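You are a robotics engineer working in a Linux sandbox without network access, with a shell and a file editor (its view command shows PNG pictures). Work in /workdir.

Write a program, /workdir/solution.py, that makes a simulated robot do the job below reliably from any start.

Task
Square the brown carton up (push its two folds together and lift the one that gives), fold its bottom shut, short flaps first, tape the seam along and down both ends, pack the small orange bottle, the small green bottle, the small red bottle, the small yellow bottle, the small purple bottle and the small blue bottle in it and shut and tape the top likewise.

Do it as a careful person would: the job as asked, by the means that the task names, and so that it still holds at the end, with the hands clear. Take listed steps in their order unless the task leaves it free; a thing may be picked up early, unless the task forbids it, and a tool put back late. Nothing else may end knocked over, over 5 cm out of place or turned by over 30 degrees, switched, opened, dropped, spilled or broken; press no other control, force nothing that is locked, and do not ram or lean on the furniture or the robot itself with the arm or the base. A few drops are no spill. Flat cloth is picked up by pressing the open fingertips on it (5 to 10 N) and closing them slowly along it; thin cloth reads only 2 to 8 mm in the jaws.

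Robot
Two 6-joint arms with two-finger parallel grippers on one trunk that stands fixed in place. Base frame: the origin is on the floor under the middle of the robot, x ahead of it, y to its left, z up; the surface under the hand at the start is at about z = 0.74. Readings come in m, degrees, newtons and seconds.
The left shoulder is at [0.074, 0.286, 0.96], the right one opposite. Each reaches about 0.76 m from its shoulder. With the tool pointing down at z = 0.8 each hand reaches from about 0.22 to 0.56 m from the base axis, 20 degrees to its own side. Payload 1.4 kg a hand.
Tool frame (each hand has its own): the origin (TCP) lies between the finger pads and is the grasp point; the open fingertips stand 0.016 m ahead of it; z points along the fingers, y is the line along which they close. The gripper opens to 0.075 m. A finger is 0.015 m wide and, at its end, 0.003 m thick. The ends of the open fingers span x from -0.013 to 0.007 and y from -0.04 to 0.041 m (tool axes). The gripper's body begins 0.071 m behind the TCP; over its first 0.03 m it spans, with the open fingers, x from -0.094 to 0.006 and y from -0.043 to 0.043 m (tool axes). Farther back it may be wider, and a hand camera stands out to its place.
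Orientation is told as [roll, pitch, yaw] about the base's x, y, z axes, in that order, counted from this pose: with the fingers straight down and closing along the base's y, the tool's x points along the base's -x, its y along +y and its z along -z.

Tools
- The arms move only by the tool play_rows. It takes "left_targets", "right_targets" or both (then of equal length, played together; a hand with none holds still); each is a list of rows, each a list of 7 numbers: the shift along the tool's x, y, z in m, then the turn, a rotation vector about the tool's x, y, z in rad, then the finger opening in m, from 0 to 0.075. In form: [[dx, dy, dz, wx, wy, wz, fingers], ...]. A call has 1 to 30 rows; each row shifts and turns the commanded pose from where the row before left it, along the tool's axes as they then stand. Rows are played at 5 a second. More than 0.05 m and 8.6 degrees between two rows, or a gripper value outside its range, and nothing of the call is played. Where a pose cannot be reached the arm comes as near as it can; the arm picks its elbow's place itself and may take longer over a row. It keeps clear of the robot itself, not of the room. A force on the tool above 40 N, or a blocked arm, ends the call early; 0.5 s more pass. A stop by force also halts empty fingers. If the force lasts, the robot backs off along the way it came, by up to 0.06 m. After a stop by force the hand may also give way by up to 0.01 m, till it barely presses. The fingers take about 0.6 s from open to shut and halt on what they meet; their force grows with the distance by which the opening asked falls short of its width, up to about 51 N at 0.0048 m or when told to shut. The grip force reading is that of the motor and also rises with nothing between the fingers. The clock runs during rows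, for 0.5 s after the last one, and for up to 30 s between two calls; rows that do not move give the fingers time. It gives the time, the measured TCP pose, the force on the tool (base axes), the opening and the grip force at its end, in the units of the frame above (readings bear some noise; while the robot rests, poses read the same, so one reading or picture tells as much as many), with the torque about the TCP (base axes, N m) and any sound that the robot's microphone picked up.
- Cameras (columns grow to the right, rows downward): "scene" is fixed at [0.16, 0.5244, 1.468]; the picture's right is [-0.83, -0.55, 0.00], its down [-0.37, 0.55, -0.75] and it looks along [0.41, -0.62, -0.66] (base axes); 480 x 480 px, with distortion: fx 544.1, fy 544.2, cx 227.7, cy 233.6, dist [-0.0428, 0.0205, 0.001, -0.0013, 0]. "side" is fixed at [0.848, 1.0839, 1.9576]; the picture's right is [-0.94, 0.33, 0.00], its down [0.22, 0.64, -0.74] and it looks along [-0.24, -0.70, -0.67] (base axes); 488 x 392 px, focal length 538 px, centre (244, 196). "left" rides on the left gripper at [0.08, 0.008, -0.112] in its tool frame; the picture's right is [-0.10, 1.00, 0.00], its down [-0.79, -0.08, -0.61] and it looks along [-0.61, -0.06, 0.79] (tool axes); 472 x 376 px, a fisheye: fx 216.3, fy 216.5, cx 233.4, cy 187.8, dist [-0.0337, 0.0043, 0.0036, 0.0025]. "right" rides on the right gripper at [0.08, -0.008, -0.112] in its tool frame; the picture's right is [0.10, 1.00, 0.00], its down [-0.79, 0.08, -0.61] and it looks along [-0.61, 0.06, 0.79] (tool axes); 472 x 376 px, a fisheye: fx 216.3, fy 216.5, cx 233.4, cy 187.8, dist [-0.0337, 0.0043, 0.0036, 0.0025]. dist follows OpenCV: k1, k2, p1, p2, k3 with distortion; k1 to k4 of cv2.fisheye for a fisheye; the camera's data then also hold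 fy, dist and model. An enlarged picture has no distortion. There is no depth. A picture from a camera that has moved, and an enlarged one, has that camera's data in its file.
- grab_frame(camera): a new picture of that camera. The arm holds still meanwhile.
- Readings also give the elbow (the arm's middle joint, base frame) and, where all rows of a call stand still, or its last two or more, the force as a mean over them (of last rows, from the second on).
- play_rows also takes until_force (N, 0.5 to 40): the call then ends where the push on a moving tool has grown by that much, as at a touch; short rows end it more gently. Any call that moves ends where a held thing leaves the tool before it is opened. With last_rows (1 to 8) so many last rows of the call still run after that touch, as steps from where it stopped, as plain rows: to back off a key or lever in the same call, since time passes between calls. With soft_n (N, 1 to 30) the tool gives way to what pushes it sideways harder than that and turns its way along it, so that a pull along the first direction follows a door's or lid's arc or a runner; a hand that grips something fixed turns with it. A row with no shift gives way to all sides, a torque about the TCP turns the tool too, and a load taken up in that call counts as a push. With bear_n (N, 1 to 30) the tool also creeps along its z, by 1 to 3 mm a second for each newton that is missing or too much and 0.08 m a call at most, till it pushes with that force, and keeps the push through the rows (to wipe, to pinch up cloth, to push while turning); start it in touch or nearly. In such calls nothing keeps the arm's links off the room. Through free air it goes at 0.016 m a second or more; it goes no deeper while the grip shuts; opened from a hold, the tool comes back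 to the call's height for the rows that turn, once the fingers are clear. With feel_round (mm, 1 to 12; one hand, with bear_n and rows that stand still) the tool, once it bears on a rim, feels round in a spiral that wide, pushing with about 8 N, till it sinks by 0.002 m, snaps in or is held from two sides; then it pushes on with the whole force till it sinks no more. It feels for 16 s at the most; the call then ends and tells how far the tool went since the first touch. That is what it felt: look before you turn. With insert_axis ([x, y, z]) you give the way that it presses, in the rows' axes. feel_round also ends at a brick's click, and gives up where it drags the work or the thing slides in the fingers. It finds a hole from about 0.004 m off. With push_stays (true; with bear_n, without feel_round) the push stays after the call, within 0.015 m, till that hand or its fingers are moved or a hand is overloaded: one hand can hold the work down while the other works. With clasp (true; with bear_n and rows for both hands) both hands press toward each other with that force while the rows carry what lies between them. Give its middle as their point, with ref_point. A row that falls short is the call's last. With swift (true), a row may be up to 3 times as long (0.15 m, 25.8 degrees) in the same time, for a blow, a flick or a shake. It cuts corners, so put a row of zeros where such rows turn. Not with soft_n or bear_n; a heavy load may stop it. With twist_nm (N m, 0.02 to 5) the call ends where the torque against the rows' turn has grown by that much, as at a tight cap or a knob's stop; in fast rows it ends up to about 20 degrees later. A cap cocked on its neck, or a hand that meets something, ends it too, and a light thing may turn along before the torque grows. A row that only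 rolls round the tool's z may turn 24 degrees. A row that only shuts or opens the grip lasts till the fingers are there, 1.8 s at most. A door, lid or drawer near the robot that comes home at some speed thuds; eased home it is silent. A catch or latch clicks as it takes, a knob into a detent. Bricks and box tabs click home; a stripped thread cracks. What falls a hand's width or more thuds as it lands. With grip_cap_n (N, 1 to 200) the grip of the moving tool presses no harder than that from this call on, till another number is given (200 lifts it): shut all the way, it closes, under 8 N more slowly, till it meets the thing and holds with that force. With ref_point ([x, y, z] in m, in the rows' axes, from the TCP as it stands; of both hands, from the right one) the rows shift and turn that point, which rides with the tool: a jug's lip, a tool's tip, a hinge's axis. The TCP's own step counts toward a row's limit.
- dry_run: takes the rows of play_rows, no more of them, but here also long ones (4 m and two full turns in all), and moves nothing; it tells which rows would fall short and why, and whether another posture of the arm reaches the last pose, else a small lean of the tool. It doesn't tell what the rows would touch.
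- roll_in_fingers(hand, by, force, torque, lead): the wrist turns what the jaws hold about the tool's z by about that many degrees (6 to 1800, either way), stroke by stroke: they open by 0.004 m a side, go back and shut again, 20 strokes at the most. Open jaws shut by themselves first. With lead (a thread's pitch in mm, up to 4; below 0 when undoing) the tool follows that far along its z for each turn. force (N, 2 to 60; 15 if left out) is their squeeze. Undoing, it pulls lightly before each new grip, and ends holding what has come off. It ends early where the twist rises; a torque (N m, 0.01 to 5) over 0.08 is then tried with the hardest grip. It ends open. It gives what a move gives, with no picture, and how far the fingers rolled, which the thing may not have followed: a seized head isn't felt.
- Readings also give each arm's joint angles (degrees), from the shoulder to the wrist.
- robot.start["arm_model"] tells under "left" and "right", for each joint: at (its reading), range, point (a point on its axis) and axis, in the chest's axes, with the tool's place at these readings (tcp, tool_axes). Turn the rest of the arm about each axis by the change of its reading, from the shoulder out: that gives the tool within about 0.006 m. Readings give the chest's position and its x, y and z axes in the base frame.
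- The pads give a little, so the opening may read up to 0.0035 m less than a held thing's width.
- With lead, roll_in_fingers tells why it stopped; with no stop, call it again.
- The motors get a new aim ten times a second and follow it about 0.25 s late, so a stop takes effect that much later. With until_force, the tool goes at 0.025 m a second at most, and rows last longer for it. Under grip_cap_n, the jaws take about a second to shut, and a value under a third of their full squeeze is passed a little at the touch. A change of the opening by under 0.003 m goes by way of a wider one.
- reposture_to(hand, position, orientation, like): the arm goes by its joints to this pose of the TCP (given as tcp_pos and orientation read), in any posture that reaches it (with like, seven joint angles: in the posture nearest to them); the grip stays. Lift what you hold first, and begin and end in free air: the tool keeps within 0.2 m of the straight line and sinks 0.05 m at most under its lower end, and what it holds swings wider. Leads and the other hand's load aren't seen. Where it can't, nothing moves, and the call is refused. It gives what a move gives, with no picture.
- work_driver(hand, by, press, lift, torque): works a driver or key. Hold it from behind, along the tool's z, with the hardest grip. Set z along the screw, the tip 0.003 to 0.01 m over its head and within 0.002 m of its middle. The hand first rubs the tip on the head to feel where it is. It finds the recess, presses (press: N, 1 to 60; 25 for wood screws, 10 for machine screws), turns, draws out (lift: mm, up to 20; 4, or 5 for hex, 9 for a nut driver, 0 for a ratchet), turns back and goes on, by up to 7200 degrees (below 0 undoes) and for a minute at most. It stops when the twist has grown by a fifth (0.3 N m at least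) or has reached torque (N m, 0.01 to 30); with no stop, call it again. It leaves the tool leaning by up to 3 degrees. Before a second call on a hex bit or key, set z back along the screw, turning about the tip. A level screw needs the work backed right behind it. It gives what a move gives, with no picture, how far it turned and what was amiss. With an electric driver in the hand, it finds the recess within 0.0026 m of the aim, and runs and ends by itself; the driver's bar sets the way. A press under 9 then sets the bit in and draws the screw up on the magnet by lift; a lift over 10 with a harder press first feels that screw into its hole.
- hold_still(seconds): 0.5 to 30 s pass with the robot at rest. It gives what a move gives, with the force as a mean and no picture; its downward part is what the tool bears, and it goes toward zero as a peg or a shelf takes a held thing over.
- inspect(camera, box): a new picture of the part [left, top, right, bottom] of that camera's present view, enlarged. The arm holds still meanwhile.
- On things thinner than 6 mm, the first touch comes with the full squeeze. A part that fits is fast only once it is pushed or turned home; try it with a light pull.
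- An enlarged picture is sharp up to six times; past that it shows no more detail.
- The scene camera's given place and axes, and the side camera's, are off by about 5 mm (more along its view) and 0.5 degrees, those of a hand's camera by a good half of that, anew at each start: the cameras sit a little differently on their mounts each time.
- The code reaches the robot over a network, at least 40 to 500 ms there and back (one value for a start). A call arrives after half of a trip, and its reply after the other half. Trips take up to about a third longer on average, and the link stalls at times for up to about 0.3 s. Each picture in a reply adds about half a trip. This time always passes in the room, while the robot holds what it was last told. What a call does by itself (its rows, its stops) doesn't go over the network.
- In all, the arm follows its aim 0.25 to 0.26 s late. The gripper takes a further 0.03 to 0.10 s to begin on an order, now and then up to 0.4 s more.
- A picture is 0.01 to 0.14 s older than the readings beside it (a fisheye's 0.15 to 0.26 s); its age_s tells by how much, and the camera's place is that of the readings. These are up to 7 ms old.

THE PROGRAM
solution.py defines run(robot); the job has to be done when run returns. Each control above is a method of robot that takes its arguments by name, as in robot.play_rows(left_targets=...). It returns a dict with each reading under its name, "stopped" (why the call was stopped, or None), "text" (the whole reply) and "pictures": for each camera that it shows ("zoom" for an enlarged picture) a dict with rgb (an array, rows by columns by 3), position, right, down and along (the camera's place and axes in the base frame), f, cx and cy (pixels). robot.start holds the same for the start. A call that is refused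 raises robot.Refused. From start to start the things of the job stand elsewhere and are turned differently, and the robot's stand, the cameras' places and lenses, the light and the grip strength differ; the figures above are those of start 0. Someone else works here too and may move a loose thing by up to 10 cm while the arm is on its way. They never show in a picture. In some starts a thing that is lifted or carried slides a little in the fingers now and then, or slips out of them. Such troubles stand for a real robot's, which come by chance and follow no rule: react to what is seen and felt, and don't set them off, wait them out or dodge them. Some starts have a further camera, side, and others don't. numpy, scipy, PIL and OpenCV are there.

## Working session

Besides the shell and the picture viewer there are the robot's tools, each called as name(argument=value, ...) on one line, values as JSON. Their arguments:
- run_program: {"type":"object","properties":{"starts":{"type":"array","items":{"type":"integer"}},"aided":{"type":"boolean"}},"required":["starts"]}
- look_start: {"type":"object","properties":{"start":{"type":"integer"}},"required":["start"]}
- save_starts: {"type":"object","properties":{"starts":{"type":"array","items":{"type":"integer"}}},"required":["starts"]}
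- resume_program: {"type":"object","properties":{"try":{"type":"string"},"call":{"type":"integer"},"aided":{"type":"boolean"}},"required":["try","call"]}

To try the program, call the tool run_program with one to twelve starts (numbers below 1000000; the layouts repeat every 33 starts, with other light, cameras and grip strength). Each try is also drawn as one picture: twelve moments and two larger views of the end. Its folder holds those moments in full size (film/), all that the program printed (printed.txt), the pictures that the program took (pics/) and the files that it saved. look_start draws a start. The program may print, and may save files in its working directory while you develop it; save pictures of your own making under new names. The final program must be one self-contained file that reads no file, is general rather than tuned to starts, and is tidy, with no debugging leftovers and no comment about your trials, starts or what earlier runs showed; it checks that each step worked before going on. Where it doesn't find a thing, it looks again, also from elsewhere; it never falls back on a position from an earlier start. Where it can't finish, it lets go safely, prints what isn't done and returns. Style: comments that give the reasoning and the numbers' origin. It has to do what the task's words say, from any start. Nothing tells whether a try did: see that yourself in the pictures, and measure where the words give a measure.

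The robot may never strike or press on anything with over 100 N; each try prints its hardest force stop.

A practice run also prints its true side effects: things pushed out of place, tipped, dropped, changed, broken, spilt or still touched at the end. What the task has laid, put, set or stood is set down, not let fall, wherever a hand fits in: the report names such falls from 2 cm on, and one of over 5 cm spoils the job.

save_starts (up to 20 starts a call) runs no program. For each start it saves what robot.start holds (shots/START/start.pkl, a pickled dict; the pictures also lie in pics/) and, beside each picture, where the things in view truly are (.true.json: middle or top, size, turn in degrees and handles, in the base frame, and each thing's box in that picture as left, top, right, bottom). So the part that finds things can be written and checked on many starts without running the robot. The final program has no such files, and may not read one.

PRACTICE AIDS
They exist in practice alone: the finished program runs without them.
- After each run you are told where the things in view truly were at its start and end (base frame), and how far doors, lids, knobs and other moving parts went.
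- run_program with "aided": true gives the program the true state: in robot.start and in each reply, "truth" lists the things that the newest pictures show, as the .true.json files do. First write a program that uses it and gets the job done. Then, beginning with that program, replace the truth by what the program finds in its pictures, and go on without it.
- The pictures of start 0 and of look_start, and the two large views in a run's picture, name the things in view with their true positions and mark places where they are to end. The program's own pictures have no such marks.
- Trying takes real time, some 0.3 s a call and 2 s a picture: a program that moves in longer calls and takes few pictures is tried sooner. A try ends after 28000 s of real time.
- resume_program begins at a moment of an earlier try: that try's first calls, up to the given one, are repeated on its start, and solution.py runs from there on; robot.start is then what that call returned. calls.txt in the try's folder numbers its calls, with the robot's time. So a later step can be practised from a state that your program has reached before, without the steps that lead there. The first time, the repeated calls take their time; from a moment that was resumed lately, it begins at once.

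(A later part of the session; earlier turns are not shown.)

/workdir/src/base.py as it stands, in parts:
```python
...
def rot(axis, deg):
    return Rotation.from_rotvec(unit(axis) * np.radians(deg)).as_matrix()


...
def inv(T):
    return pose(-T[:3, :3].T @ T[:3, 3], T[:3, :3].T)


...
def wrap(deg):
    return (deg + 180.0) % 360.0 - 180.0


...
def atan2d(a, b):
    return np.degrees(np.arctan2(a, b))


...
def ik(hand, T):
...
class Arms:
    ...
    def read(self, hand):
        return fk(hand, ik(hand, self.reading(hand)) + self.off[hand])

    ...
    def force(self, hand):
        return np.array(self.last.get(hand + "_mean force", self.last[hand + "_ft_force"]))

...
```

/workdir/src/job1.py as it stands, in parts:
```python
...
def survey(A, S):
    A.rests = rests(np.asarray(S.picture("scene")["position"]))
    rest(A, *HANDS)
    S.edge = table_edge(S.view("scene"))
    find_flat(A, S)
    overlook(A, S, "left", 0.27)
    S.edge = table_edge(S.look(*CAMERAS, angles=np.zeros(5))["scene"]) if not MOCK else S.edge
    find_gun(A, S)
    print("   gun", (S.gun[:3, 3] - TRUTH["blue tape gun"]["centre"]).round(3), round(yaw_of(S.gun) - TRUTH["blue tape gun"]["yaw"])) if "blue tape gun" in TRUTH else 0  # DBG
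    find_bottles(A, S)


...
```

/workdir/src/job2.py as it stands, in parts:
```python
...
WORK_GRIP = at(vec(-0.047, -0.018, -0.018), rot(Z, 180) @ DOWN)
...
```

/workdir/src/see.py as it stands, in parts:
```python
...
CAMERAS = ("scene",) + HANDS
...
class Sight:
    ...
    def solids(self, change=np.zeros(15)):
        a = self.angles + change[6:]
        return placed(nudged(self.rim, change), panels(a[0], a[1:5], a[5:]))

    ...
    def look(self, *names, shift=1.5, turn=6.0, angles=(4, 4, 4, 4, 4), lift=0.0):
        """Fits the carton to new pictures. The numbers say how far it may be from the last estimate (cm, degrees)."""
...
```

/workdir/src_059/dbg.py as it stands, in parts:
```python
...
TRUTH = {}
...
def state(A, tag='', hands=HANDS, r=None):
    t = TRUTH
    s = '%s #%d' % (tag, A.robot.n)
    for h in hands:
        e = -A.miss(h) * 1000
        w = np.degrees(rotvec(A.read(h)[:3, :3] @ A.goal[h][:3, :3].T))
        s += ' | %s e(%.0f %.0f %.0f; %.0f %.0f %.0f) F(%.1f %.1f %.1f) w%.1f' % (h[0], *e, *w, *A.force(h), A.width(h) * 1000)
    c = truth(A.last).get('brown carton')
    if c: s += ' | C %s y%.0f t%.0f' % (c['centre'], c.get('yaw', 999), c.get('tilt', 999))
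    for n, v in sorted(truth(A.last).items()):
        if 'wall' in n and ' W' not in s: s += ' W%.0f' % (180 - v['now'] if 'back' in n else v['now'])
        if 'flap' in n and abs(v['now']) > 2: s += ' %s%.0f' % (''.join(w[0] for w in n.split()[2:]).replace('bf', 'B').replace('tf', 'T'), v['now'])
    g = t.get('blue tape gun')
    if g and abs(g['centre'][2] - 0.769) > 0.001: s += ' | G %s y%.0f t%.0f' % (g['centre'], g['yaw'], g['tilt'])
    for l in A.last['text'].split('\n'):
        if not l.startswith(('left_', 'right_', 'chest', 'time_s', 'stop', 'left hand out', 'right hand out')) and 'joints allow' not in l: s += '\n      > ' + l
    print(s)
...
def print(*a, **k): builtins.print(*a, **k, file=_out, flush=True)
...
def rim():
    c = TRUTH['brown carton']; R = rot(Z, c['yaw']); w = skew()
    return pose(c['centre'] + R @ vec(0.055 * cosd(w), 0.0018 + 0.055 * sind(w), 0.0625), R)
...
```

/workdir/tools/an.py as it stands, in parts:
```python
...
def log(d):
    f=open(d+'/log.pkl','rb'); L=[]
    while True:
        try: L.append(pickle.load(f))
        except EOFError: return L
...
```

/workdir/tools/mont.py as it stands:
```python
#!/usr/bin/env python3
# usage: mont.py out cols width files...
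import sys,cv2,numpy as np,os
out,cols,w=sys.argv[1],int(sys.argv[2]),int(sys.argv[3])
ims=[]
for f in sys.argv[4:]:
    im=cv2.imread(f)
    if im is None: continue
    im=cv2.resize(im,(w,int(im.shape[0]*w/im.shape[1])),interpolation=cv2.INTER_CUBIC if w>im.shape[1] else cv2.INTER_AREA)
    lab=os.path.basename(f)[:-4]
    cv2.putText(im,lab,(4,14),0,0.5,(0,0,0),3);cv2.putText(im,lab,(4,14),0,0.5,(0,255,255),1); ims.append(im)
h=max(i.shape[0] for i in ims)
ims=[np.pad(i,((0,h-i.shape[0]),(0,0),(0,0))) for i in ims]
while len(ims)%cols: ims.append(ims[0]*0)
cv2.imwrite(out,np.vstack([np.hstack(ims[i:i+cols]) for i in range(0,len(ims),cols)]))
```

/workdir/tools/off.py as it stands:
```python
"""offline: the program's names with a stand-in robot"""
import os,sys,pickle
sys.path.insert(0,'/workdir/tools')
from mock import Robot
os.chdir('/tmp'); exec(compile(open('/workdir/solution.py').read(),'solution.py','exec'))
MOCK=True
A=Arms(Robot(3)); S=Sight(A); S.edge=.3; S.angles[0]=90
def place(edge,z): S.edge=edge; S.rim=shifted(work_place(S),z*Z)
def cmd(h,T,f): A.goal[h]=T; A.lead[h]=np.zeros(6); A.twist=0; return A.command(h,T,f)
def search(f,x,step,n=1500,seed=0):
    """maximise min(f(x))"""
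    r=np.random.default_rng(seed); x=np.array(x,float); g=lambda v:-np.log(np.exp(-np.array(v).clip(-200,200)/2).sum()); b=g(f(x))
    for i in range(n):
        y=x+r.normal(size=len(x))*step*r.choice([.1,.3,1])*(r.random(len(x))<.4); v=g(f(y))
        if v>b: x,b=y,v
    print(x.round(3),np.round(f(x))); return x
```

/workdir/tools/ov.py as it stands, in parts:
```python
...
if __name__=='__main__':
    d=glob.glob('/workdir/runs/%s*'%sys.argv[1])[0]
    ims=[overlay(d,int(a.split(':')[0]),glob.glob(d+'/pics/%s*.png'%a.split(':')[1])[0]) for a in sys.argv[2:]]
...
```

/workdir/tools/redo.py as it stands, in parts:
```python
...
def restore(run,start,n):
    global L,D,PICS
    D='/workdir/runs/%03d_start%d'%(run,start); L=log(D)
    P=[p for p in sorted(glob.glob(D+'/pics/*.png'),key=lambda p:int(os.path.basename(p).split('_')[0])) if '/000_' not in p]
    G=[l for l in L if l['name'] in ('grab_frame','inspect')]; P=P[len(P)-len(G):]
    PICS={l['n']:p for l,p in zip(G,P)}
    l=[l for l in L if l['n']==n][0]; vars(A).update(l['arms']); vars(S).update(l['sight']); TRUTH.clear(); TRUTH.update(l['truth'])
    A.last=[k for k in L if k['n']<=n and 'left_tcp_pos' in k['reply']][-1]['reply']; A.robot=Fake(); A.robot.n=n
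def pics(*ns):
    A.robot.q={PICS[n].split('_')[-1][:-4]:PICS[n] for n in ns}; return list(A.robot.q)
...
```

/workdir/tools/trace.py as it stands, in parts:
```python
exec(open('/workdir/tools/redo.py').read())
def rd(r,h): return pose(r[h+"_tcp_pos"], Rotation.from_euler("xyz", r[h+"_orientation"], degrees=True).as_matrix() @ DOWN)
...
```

```bash
cd /workdir; tools/strokes '059*' 24 | awk '{printf "%s %s", $1,$2; for(i=3;i<=NF;i++){x=$i; gsub(/[-0-9,]/,"",x); printf " %s", (x==""?".":x)} print ""}'; tools/o 59 15 '== 5shut' 190 | sed -n '/slid/,$p' | sed -n 15,42p | cut -c1-150
```

```text
59/14 T5 r r r . . r r rr rr r r r . . r r . . . . S . | .
59/14 T0 r Sr r r . r r rr rrr rr r . . . r r Sr . . . . S | .
59/15 T5 . r r r . r r rrr rrr r r r . r . . . . S . . | .
59/15 T0 . rSr rr . . r r rrr rrr r r r . . . . . . S . . . | .
59/15 T0 r r r r . . r rrr r rr r . . . . . S . . . . | .
59/15 T0 . r r r . . r rr rr rr . . . . . . S . . . . | .
59/15 T0 . r r r . . . . . . S . . . . . . . . . . | .
59/16 T4 . r r r . r r rrr rr rr r r . . r r . . . . S . | .
59/16 T0 . . r r . r r rrr rr r rr r . . r r Sr . . . . S | .
59/19 T2 . r r r . r r rrr r rr . . . r r . . . . S . | .
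59/19 T0 rSr Sr r r . r r rr rrr rr . r . r r Sr . . . . S | .
59/21 T5 . r r r . r r rrr rr rr r r . . r r . . . . S . | .
59/25 T8 . r r r . r r rrr r rr r r . r r . . . . S . | .
59/25 T2 r Sr r r . r r rrr r r r r . . . . SrSr . . . S . | .
59/25 T4 . rSr r r . r r rr rrr r r r . . r r Sr . . . S . | .
59/8 T8 r r r r . r r rr rr r r r . . r r . . . . S . | .
59/8 T0
59/8 T3 r Sr r . . r r rrr rr rr r r . r r Sr . . . . S | .
roll [-45. 2. 15.] #779 | l e(3 4 0; 0 -1 1) F(-1.5 -.8 3.1) w21.8 | C [.393 .075 .804] y25 t90 bT90 W88 fT90 lT90 rT90 | G [.307 -.022 1.009] y34 t88
 > heard: rip
roll [-9. . 16.] #787 | l e(3 1 1; 0 -2 1) F(-2.6 -.6 5.7) w21.8 | C [.393 .075 .804] y25 t90 bT90 W88 fT90 lT90 rT90 | G [.372 .007 1.025] y178 t88
 > heard: rip rip rip
roll [25. -. 16.] #788 | l e(3 1 1; 0 -2 1) F(-2.1 .0 3.5) w21.8 | C [.393 .075 .804] y25 t90 bT90 W88 fT90 lT90 rT90 | G [.424 .033 1.03] y-161 t88
 > heard: rip rip rip
roll [46. -1. 16.] #789 | l e(0 -1 0; 1 -3 1) F(-2.2 .2 5.8) w21.8 | C [.393 .075 .804] y25 t90 bT90 W88 fT90 lT90 rT90 | G [.485 .062 1.027] y-157 t8
 > heard: rip
roll [62. -. 14.] #790 | l e(-1 -1 -1; 1 -2 1) F(-1.9 -.4 5.3) w21.8 | C [.393 .075 .804] y25 t90 bT90 W88 fT90 lT90 rT90 | G [.539 .089 1.009] y-157 
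 > heard: rip
roll [83. . 16.] #796 | l e(0 1 0; 0 -3 1) F(-3.4 -.5 2.7) w21.8 | C [.393 .075 .804] y25 t90 bT90 W88 fT90 lT90 rT90 | G [.556 .099 1.009] y-156 t89
 > heard: rip
roll [108. 4. -20.] #797 | l e(14 11 -36; 3 -5 2) F(-2.0 -.2 -4.3) w21.8 | C [.393 .075 .804] y25 t90 bT90 W88 fT90 lT90 rT90 | G [.571 .108 .976] y-1
roll [ 97. 3. -11.] #798 | l e(-0 3 6; 0 -1 0) F(-2.8 1.0 -3.7) w21.8 | C [.393 .075 .804] y25 t90 bT90 W88 fT90 lT90 rT90 | G [.576 .108 .976] y-158 
roll [ 90. 2. -18.] #799 | l e(-6 0 0; 0 0 -1) F(4.9 2.6 -3.2) w21.8 | C [.393 .075 .804] y25 t90 bT90 W88 fT90 lT90 rT90 | G [.576 .108 .968] y-158 t
roll [ 95. 2. -49.] #800 | l e(-2 2 -4; 0 -1 0) F(5.7 2.3 -2.5) w21.8 | C [.393 .075 .804] y25 t90 bT90 W88 fT90 lT90 rT90 | G [.573 .109 .938] y-158 
roll [ 96. 2. -66.] #801 | l e(-1 2 -2; 0 -1 -1) F(5.0 2.7 -2.7) w21.8 | C [.393 .075 .804] y25 t90 bT90 W88 fT90 lT90 rT90 | G [.573 .109 .921] y-158
roll [113. -4. -87.] #802 | l e(-1 -5 -5; 0 0 0) F(2.2 .0 -4.4) w21.8 | C [.393 .075 .804] y25 t90 bT90 W88 fT90 lT90 rT90 | G [.575 .102 .907] y-158 
roll [136. -4. -88.] #803 | l e(2 -3 -4; 0 0 1) F(1.9 -.7 -5.0) w21.8 | C [.393 .075 .804] y25 t90 bT90 W88 fT90 lT90 rT90 | G [.575 .102 .915] y-159 
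 > heard: snap
roll [160. -3. -93.] #804 | l e(1 -3 -6; 0 1 1) F(2.6 -.3 -5.4) w21.8 | C [.393 .075 .804] y25 t90 bT90 W88 fT90 lT90 rT90 | G [.574 .102 .915] y-160 
roll [184. -2. -93.] #805 | l e(-0 -2 -4; 0 1 1) F(-2.1 1.1 -3.6) w21.8 | C [.393 .075 .804] y25 t90 bT90 W88 fT90 lT90 rT90 | G [.583 .105 .916] y-16
roll [203. -2. -96.] #806 | l e(-2 -3 -5; 0 1 0) F(.3 -.5 -4.8) w21.8 | C [.393 .075 .804] y25 t90 bT90 W88 fT90 lT90 rT90 | G [.589 .108 .912] y-165 
put #815 | l e(-3 3 -3; 1 1 0) F(-.2 -.7 2.2) w59.8 | C [.393 .075 .804] y25 t90 bB90 fB90 fT90 lB90 lT90 W88
 heard rSrrrrrrrrrrrrrrS
 look#822 sr q0.89 K(.419 .021 .869; -156) 92 90 90 89 89 90 90 90 90 err(0 -3 2; -1) [-2.6 1.1 -2.4 4.7 -1.9 3.8]
 taped .34 [2.4 2.4 2.4 2.4 2.4 2.4 2.4 2.4]
 look#827 lr q0.83 K(.418 .024 .869; -155) 92 90 90 89 89 90 90 90 90 err(-1 -1 2; 0) [-. -.9 -.3 .2 -. -1.5] [-2.6 1.1 -1.8 5.1 -2. 3.5]
```

```bash
cd /workdir/tools; cat > far <<'E'
#!/usr/bin/env python3
import sys,re
exec(open('/workdir/tools/redo.py').read())
for d in sorted(glob.glob('/workdir/runs/%s'%sys.argv[1])):
    t=open(d+'/out.txt').read(); L={l['n']:l for l in log(d)}
    for part in t.split('   tilt ')[1:]:
        R=[]
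        for l in part.split('\n'):
            if l.startswith('roll'): R.append([[int(float(x)) for x in re.search(r'\[(.*?)\]',l).group(1).split()],int(re.search(r'#(\d+)',l).group(1)),''])
            elif 'heard:' in l and R: R[-1][2]+=l.split('heard:')[1].replace(',','').replace(' rip','r').replace(' snap','S')
        F=[r for r in R if 80<r[0][0]<104 and -56<r[0][2]<-36]
        if not F: continue
        k=R.index(F[0]); l=L[F[0][1]]; tr=l['truth']; c=tr['brown carton']; g=tr['blue tape gun']; K=l['sight']['rim']
        u=rot(Z,c['yaw'])@X; u*=np.sign(u[0]); v=np.cross(Z,u); vars(A).update(l['arms']); A.last=l['reply']
        G=A.read('left')@inv(WORK_GRIP); ax=G[:3,0]
        W=[x['now'] if 'back' not in n else 180-x['now'] for n,x in tr.items() if 'wall' in n][-1]
        dd=np.subtract(g['centre'],c['centre']); e=(G[:3,3]-g['centre'])*1000
        builtins.print(d.split('/')[-1].replace('_start','/')[1:],'top' if K[2,3]<.89 else 'bot','%-9s'%'.'.join(r[2] for r in R[k-2:k+2]),'c %.0f %.0f'%((dd@u-.0835)*1000,(abs(dd@v)-.0568)*1000),'read lean %.0f askew %.0f'%(atan2d(-ax@u,-ax[2]),atan2d(-G[:3,2]@u,G[:3,2]@v)),'err %.0f %.0f %.0f'%(e@u,e@v,e[2]),'yaw %.0f t%.0f'%(wrap(2*(g['yaw']-c['yaw']))/2,g['tilt']),'W%.0f'%W,'F%.1f'%(A.force('left')@u),ik('left',A.read('left')).round().astype(int))
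E
chmod +x far; ./far '05[89]*' | sed 's/  */ /g'
```

```text
Traceback (most recent call last):
  File "/workdir/tools/./far", line 9, in <module>
    if l.startswith('roll'): R.append([[int(float(x)) for x in re.search(r'\[(.*?)\]',l).group(1).split()],int(re.search(r'#(\d+)',l).group(1)),''])
                                            ~~~~~^^^
ValueError: could not convert string to float: '0.387,'
```

```bash
cd /workdir/tools; sed -i "s/startswith('roll')/startswith('roll ')/" far strokes; ./far '05[89]*' | sed 's/  */ /g'
```

```text
58/11 bot .r.r. c 92 8 read lean 53 askew -1 err 2 7 -2 yaw 0 t91 W87 F4.9 [ 1 40 92 -42 32 52]
58/11 top .r.r.Sr c 98 2 read lean 53 askew -0 err 1 7 3 yaw -1 t90 W87 F4.5 [ 3 58 73 -40 24 53]
58/13 bot .r.r. c 95 1 read lean 53 askew 1 err -1 15 -0 yaw 0 t90 W91 F4.5 [ 2 43 90 -42 30 53]
58/13 top .r.r.Sr c 91 -1 read lean 52 askew 0 err -0 13 5 yaw 0 t91 W91 F5.2 [ 2 55 79 -45 25 53]
58/14 bot .r.r. c 88 -4 read lean 52 askew 1 err -1 1 -2 yaw 0 t90 W88 F5.2 [ 0 39 94 -44 31 52]
58/14 top .r.r.Sr c 93 2 read lean 52 askew -1 err -2 4 3 yaw 0 t91 W88 F4.9 [ 2 56 77 -43 24 53]
58/18 bot .r.r. c 94 6 read lean 53 askew -0 err 13 14 -5 yaw -1 t91 W91 F5.9 [ 1 44 87 -41 30 53]
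58/18 top .r.r.Sr c 91 -2 read lean 53 askew 1 err 14 17 1 yaw 0 t91 W91 F6.1 [ 1 54 82 -46 25 53]
58/24 bot .r.r. c 91 1 read lean 53 askew -1 err 2 0 -2 yaw -2 t91 W89 F5.8 [ 2 46 84 -41 28 53]
58/24 top .r.r.Sr c 93 -0 read lean 53 askew -1 err 3 0 6 yaw -2 t91 W89 F6.1 [ 3 57 76 -42 24 53]
58/25 top ...rSr c 95 2 read lean 53 askew -1 err 10 5 8 yaw -1 t91 W90 F-0.2 [ 5 75 37 -23 28 54]
58/25 top S.r.r.Sr c 95 5 read lean 53 askew -1 err 10 10 8 yaw 3 t93 W89 F2.6 [ 5 74 41 -26 28 54]
58/25 top .Sr..Sr c 93 5 read lean 53 askew -1 err 13 10 8 yaw 1 t92 W89 F-0.4 [ 5 75 38 -23 28 53]
58/27 bot .r.r. c 91 3 read lean 52 askew -1 err 3 7 -2 yaw 0 t91 W89 F6.0 [ 2 47 82 -39 27 52]
58/27 top .r.r.Sr c 94 3 read lean 52 askew -1 err 4 9 6 yaw 1 t92 W89 F5.7 [ 3 58 72 -41 25 53]
58/30 bot .r.r. c 92 7 read lean 53 askew -1 err 15 11 -3 yaw -4 t90 W90 F5.3 [ 3 50 74 -34 30 52]
58/30 top .r.r.Sr c 95 6 read lean 53 askew -1 err 7 13 1 yaw -3 t90 W90 F3.4 [ 4 65 59 -33 24 52]
58/31 bot .r.r. c 97 -1 read lean 55 askew -2 err -8 -3 -5 yaw -2 t90 W88 F4.8 [ 3 52 75 -36 26 54]
58/31 top .r.r.Sr c 95 -5 read lean 53 askew -1 err -4 -3 2 yaw -1 t90 W88 F5.3 [ 4 66 59 -33 23 53]
58/4 bot .r.r. c 89 -1 read lean 53 askew -2 err 4 -17 4 yaw 0 t90 W87 F5.5 [ 3 45 82 -36 28 52]
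58/4 top .r.r.Sr c 94 -3 read lean 53 askew -2 err 5 -14 11 yaw 1 t90 W87 F6.1 [ 3 59 70 -38 21 52]
58/6 bot .r.r. c 96 6 read lean 54 askew 0 err 10 14 -6 yaw -4 t89 W89 F5.4 [ 2 44 87 -41 31 53]
58/6 top .r.r.Sr c 95 5 read lean 53 askew 1 err 13 18 2 yaw 1 t91 W89 F7.0 [ 3 60 69 -40 23 53]
59/14 bot .r.r. c 89 -1 read lean 52 askew 1 err 0 -3 -2 yaw -4 t89 W86 F6.0 [ 1 41 94 -47 32 54]
59/14 top .r.r.Sr c 97 -4 read lean 53 askew -1 err 2 1 8 yaw -3 t89 W86 F4.9 [ 3 63 63 -34 21 52]
59/15 bot .r.. c 91 -9 read lean 52 askew -1 err -0 -12 5 yaw -3 t89 W88 F6.0 [ 0 43 87 -38 29 51]
59/15 top ... c 94 -12 read lean 52 askew -2 err 3 -13 12 yaw -3 t89 W88 F6.1 [ 2 55 77 -42 25 52]
59/15 top ... c 93 -13 read lean 52 askew -1 err -0 -14 9 yaw -5 t88 W88 F5.3 [ 2 54 79 -42 26 51]
59/15 top ... c 91 -14 read lean 53 askew -2 err 2 -18 8 yaw -4 t89 W88 F5.2 [ 2 54 79 -42 26 52]
59/15 top ... c 90 -13 read lean 52 askew -3 err 4 -18 9 yaw -5 t89 W88 F5.8 [ 2 54 77 -38 25 50]
59/16 bot .r.r. c 96 3 read lean 53 askew -4 err 11 8 5 yaw 0 t90 W91 F4.9 [ 1 48 72 -22 24 46]
59/16 top .r.r.Sr c 95 2 read lean 54 askew -1 err 10 0 9 yaw -3 t89 W90 F7.8 [ 3 57 70 -35 24 51]
59/19 bot .r.r. c 94 1 read lean 53 askew -1 err -1 2 1 yaw -3 t89 W90 F4.6 [ 2 47 81 -37 27 52]
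59/19 top .r.r.Sr c 94 -4 read lean 52 askew -2 err 0 0 7 yaw -4 t89 W90 F5.9 [ 2 57 74 -40 23 52]
59/21 bot .r.r. c 95 -4 read lean 53 askew -3 err -7 -17 4 yaw -2 t89 W90 F6.4 [ 4 51 70 -29 29 51]
59/25 bot .r.r. c 91 0 read lean 53 askew -3 err 14 1 4 yaw -5 t89 W88 F0.8 [ 6 70 36 -12 27 50]
59/25 top ...SrSr c 93 -6 read lean 52 askew 1 err 5 1 5 yaw -3 t87 W88 F3.1 [ 6 75 36 -16 27 47]
59/25 top .r.r.Sr c 93 -9 read lean 51 askew 2 err 10 -0 12 yaw -2 t88 W88 F0.7 [ 6 75 35 -20 28 50]
59/8 bot .r.r. c 95 -2 read lean 53 askew -2 err 12 -8 -1 yaw -1 t89 W91 F5.6 [ 0 40 90 -35 30 49]
59/8 top .r.r.Sr c 93 -5 read lean 53 askew -0 err 11 -10 9 yaw -1 t89 W90 F5.6 [ 3 53 81 -44 29 53]
```

```bash
cd /workdir; cd tools; cat > /tmp/t5.py <<'E'
exec(open('/workdir/tools/redo.py').read())
import re,sys
print=lambda *a,**k: None
os.chdir('/tmp'); res=[]
for d in sorted(glob.glob('/workdir/runs/%s'%sys.argv[1])):
    run,st=map(int,re.findall(r'\d+',d.split('/')[-1])); t=open(d+'/out.txt').read()
    for seat,slid,n in re.findall(r'slid \[(.*?)\] \[(.*?)\]\n(?:   .*\n)*roll .*?#(\d+)',t):
        n=int(n); seat,slid=(np.array(x.split(),float)/1000 for x in (seat,slid)); restore(run,st,n); k=[k for k in PICS if k<n][-1]; g=TRUTH['blue tape gun']['centre']; c=dict(TRUTH['brown carton']); last=A.last
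        def err():
            keep,A.last=A.last,last
            W=S.solids(); T=min((W[6][0],W[9][0]),key=lambda T:np.linalg.norm(T[:3,3]-c['centre']))
            v=rot(Z,c['yaw'])@Y; v*=np.sign(v[1]); w=-S.rim[:3,1]
            e=((A.read('left')@inv(WORK_GRIP))[:3,3]-T[:3,3])@w-np.subtract(g,c['centre'])@v; A.last=keep
            return e*1000
        restore(run,st,k); S.casts=getattr(S,'casts',None) or {c:[] for c in CAMERAS}; e0=err(); pics(k); r0=S.rim
        q=[]; report=lambda S,c,g,old=globals().setdefault('rep0',report): (q.append(g),old(S,c,g))
        A.robot.n=run*1000+st
        try: S.look('left',shift=0.3,turn=1.5,angles=np.zeros(5))
        except Trouble: pass
        e1=err(); res.append((e0,e1,seat[2]*1000,slid[2]*1000)); builtins.print(run,st,n,'q%.2f'%q[0],np.round(res[-1]),end=' | ')
res=np.array(res); builtins.print()
for nm,x in (('old',res[:,0]),('old+seat',res[:,0]+res[:,2]),('look',res[:,1]),('look+seat',res[:,1]+res[:,2]),('look+seat+slid',res[:,1]+res[:,2]+.55*res[:,3])): builtins.print(nm,x.mean().round(1),x.std().round(1),np.abs(x).max().round())
E
python3 /tmp/t5.py '05[89]_start*' | sed 's/  */ /g'
```

```text
58 11 320 q0.00 [-5. -5. -7. 2.] | 58 11 780 q0.00 [-3. -3. -6. 3.] | 58 13 292 q0.00 [-0. -0. -6. 2.] | 58 13 714 q0.00 [-5. -5. -1. 0.] | 58 14 352 q0.19 [ 4. 247. -9. 4.] | 58 14 845 q0.16 [-3. 37. -2. -2.] | 58 18 356 q0.79 [ -4. 381. -6. -2.] | 58 18 754 q0.37 [ -5. -88. -4. 0.] | 58 24 447 q0.00 [-5. -5. -7. 4.] | 58 24 901 q0.00 [-11. -11. -1. 2.] | 58 25 434 q0.00 [ 0. 0. -5. 0.] | 58 25 890 q0.00 [-4. -4. -3. 2.] | 58 25 1037 q0.17 [-4. -4. -3. 0.] | 58 25 1171 q0.13 [-0. -0. -7. -3.] | 58 25 1291 q0.47 [-3. -7. -5. -1.] | 58 27 345 q0.00 [-6. -6. -6. 2.] | 58 27 787 q0.00 [-8. -8. -5. 4.] | 58 30 439 q0.00 [-6. -6.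 -8. -2.] | 58 30 849 q0.00 [-13. -13. -2. -2.] | 58 31 515 q0.00 [-0. -0. -6. -2.] | 58 31 1028 q0.00 [-2. -2. -2. -2.] | 58 4 338 q0.00 [-7. -7. -4. -0.] | 58 4 773 q0.00 [-5. -5. -5. -0.] | 58 6 319 q0.53 [-3. 74. -6. 4.] | 58 6 893 q0.00 [-8. -8. -0. -4.] | 59 14 352 q0.00 [-7. -7. -0. 4.] | 59 14 762 q0.00 [-6. -6. 1. -2.] | 59 15 325 q0.00 [-2. -2. 1. -2.] | 59 15 766 q0.00 [-6. -6. 3. -2.] | 59 15 890 q0.41 [-6. 10. 2. -2.] | 59 15 1014 q0.00 [-13. -13. 4. -1.] | 59 15 1135 q0.00 [-16. -16. 6. -4.] | 59 16 306 q0.00 [ -4. -4. -4. -10.] | 59 16 802 q0.00 [-15. -15. 0. -0.] | 59 19 315 q0.00 [-7. -7. -2. -2.] | 59 19 730 q0.00 [-10. -10. 2. -1.] | 59 21 398 q0.00 [ 1. 1. -2. -2.] | 59 25 401 q0.00 [-1. -1. -0. -4.] | 59 25 844 q0.30 [-3. 15. 2. -4.] | 59 25 960 q0.00 [-4. -4. 2. -2.] | 59 8 314 q0.00 [ 2. 2. -2. -7.] | 59 8 870 q0.00 [-3. -3. -1. 0.] | 
old -4.9 4.3 16.0
old+seat -7.4 4.0 16.0
look 11.5 71.9 381.0
look+seat 9.0 71.0 375.0
look+seat+slid 8.7 71.1 374.0
```

```bash
cd /workdir; ls; ls src tools; wc -l src/*.py
```

```text
__pycache__
pics
runs
shots
solution.py
src
src_053
src_056
src_058
src_059
start0
tools
v
src:
base.py
dbg.py
devrun.py
gun.py
job1.py
job2.py
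old
see.py

tools:
a.py
an.py
b.py
bt.py
c.py
cal.py
cam.py
dev
ed.py
ends
far
fitc.py
fl.py
folds
gaps.py
h.py
jq.py
last
lay.py
looks
mk
mm
mock.py
mont.py
nw
o
off.py
opt.py
ov.py
pk.py
q.py
redo.py
settles
show
slips
strokes
sum
t.py
t2.py
tp
tr.py
trace.py
vis.py
wt.py
   511 src/base.py
   119 src/dbg.py
    22 src/devrun.py
    37 src/gun.py
   561 src/job1.py
   609 src/job2.py
   376 src/see.py
  2235 total
```

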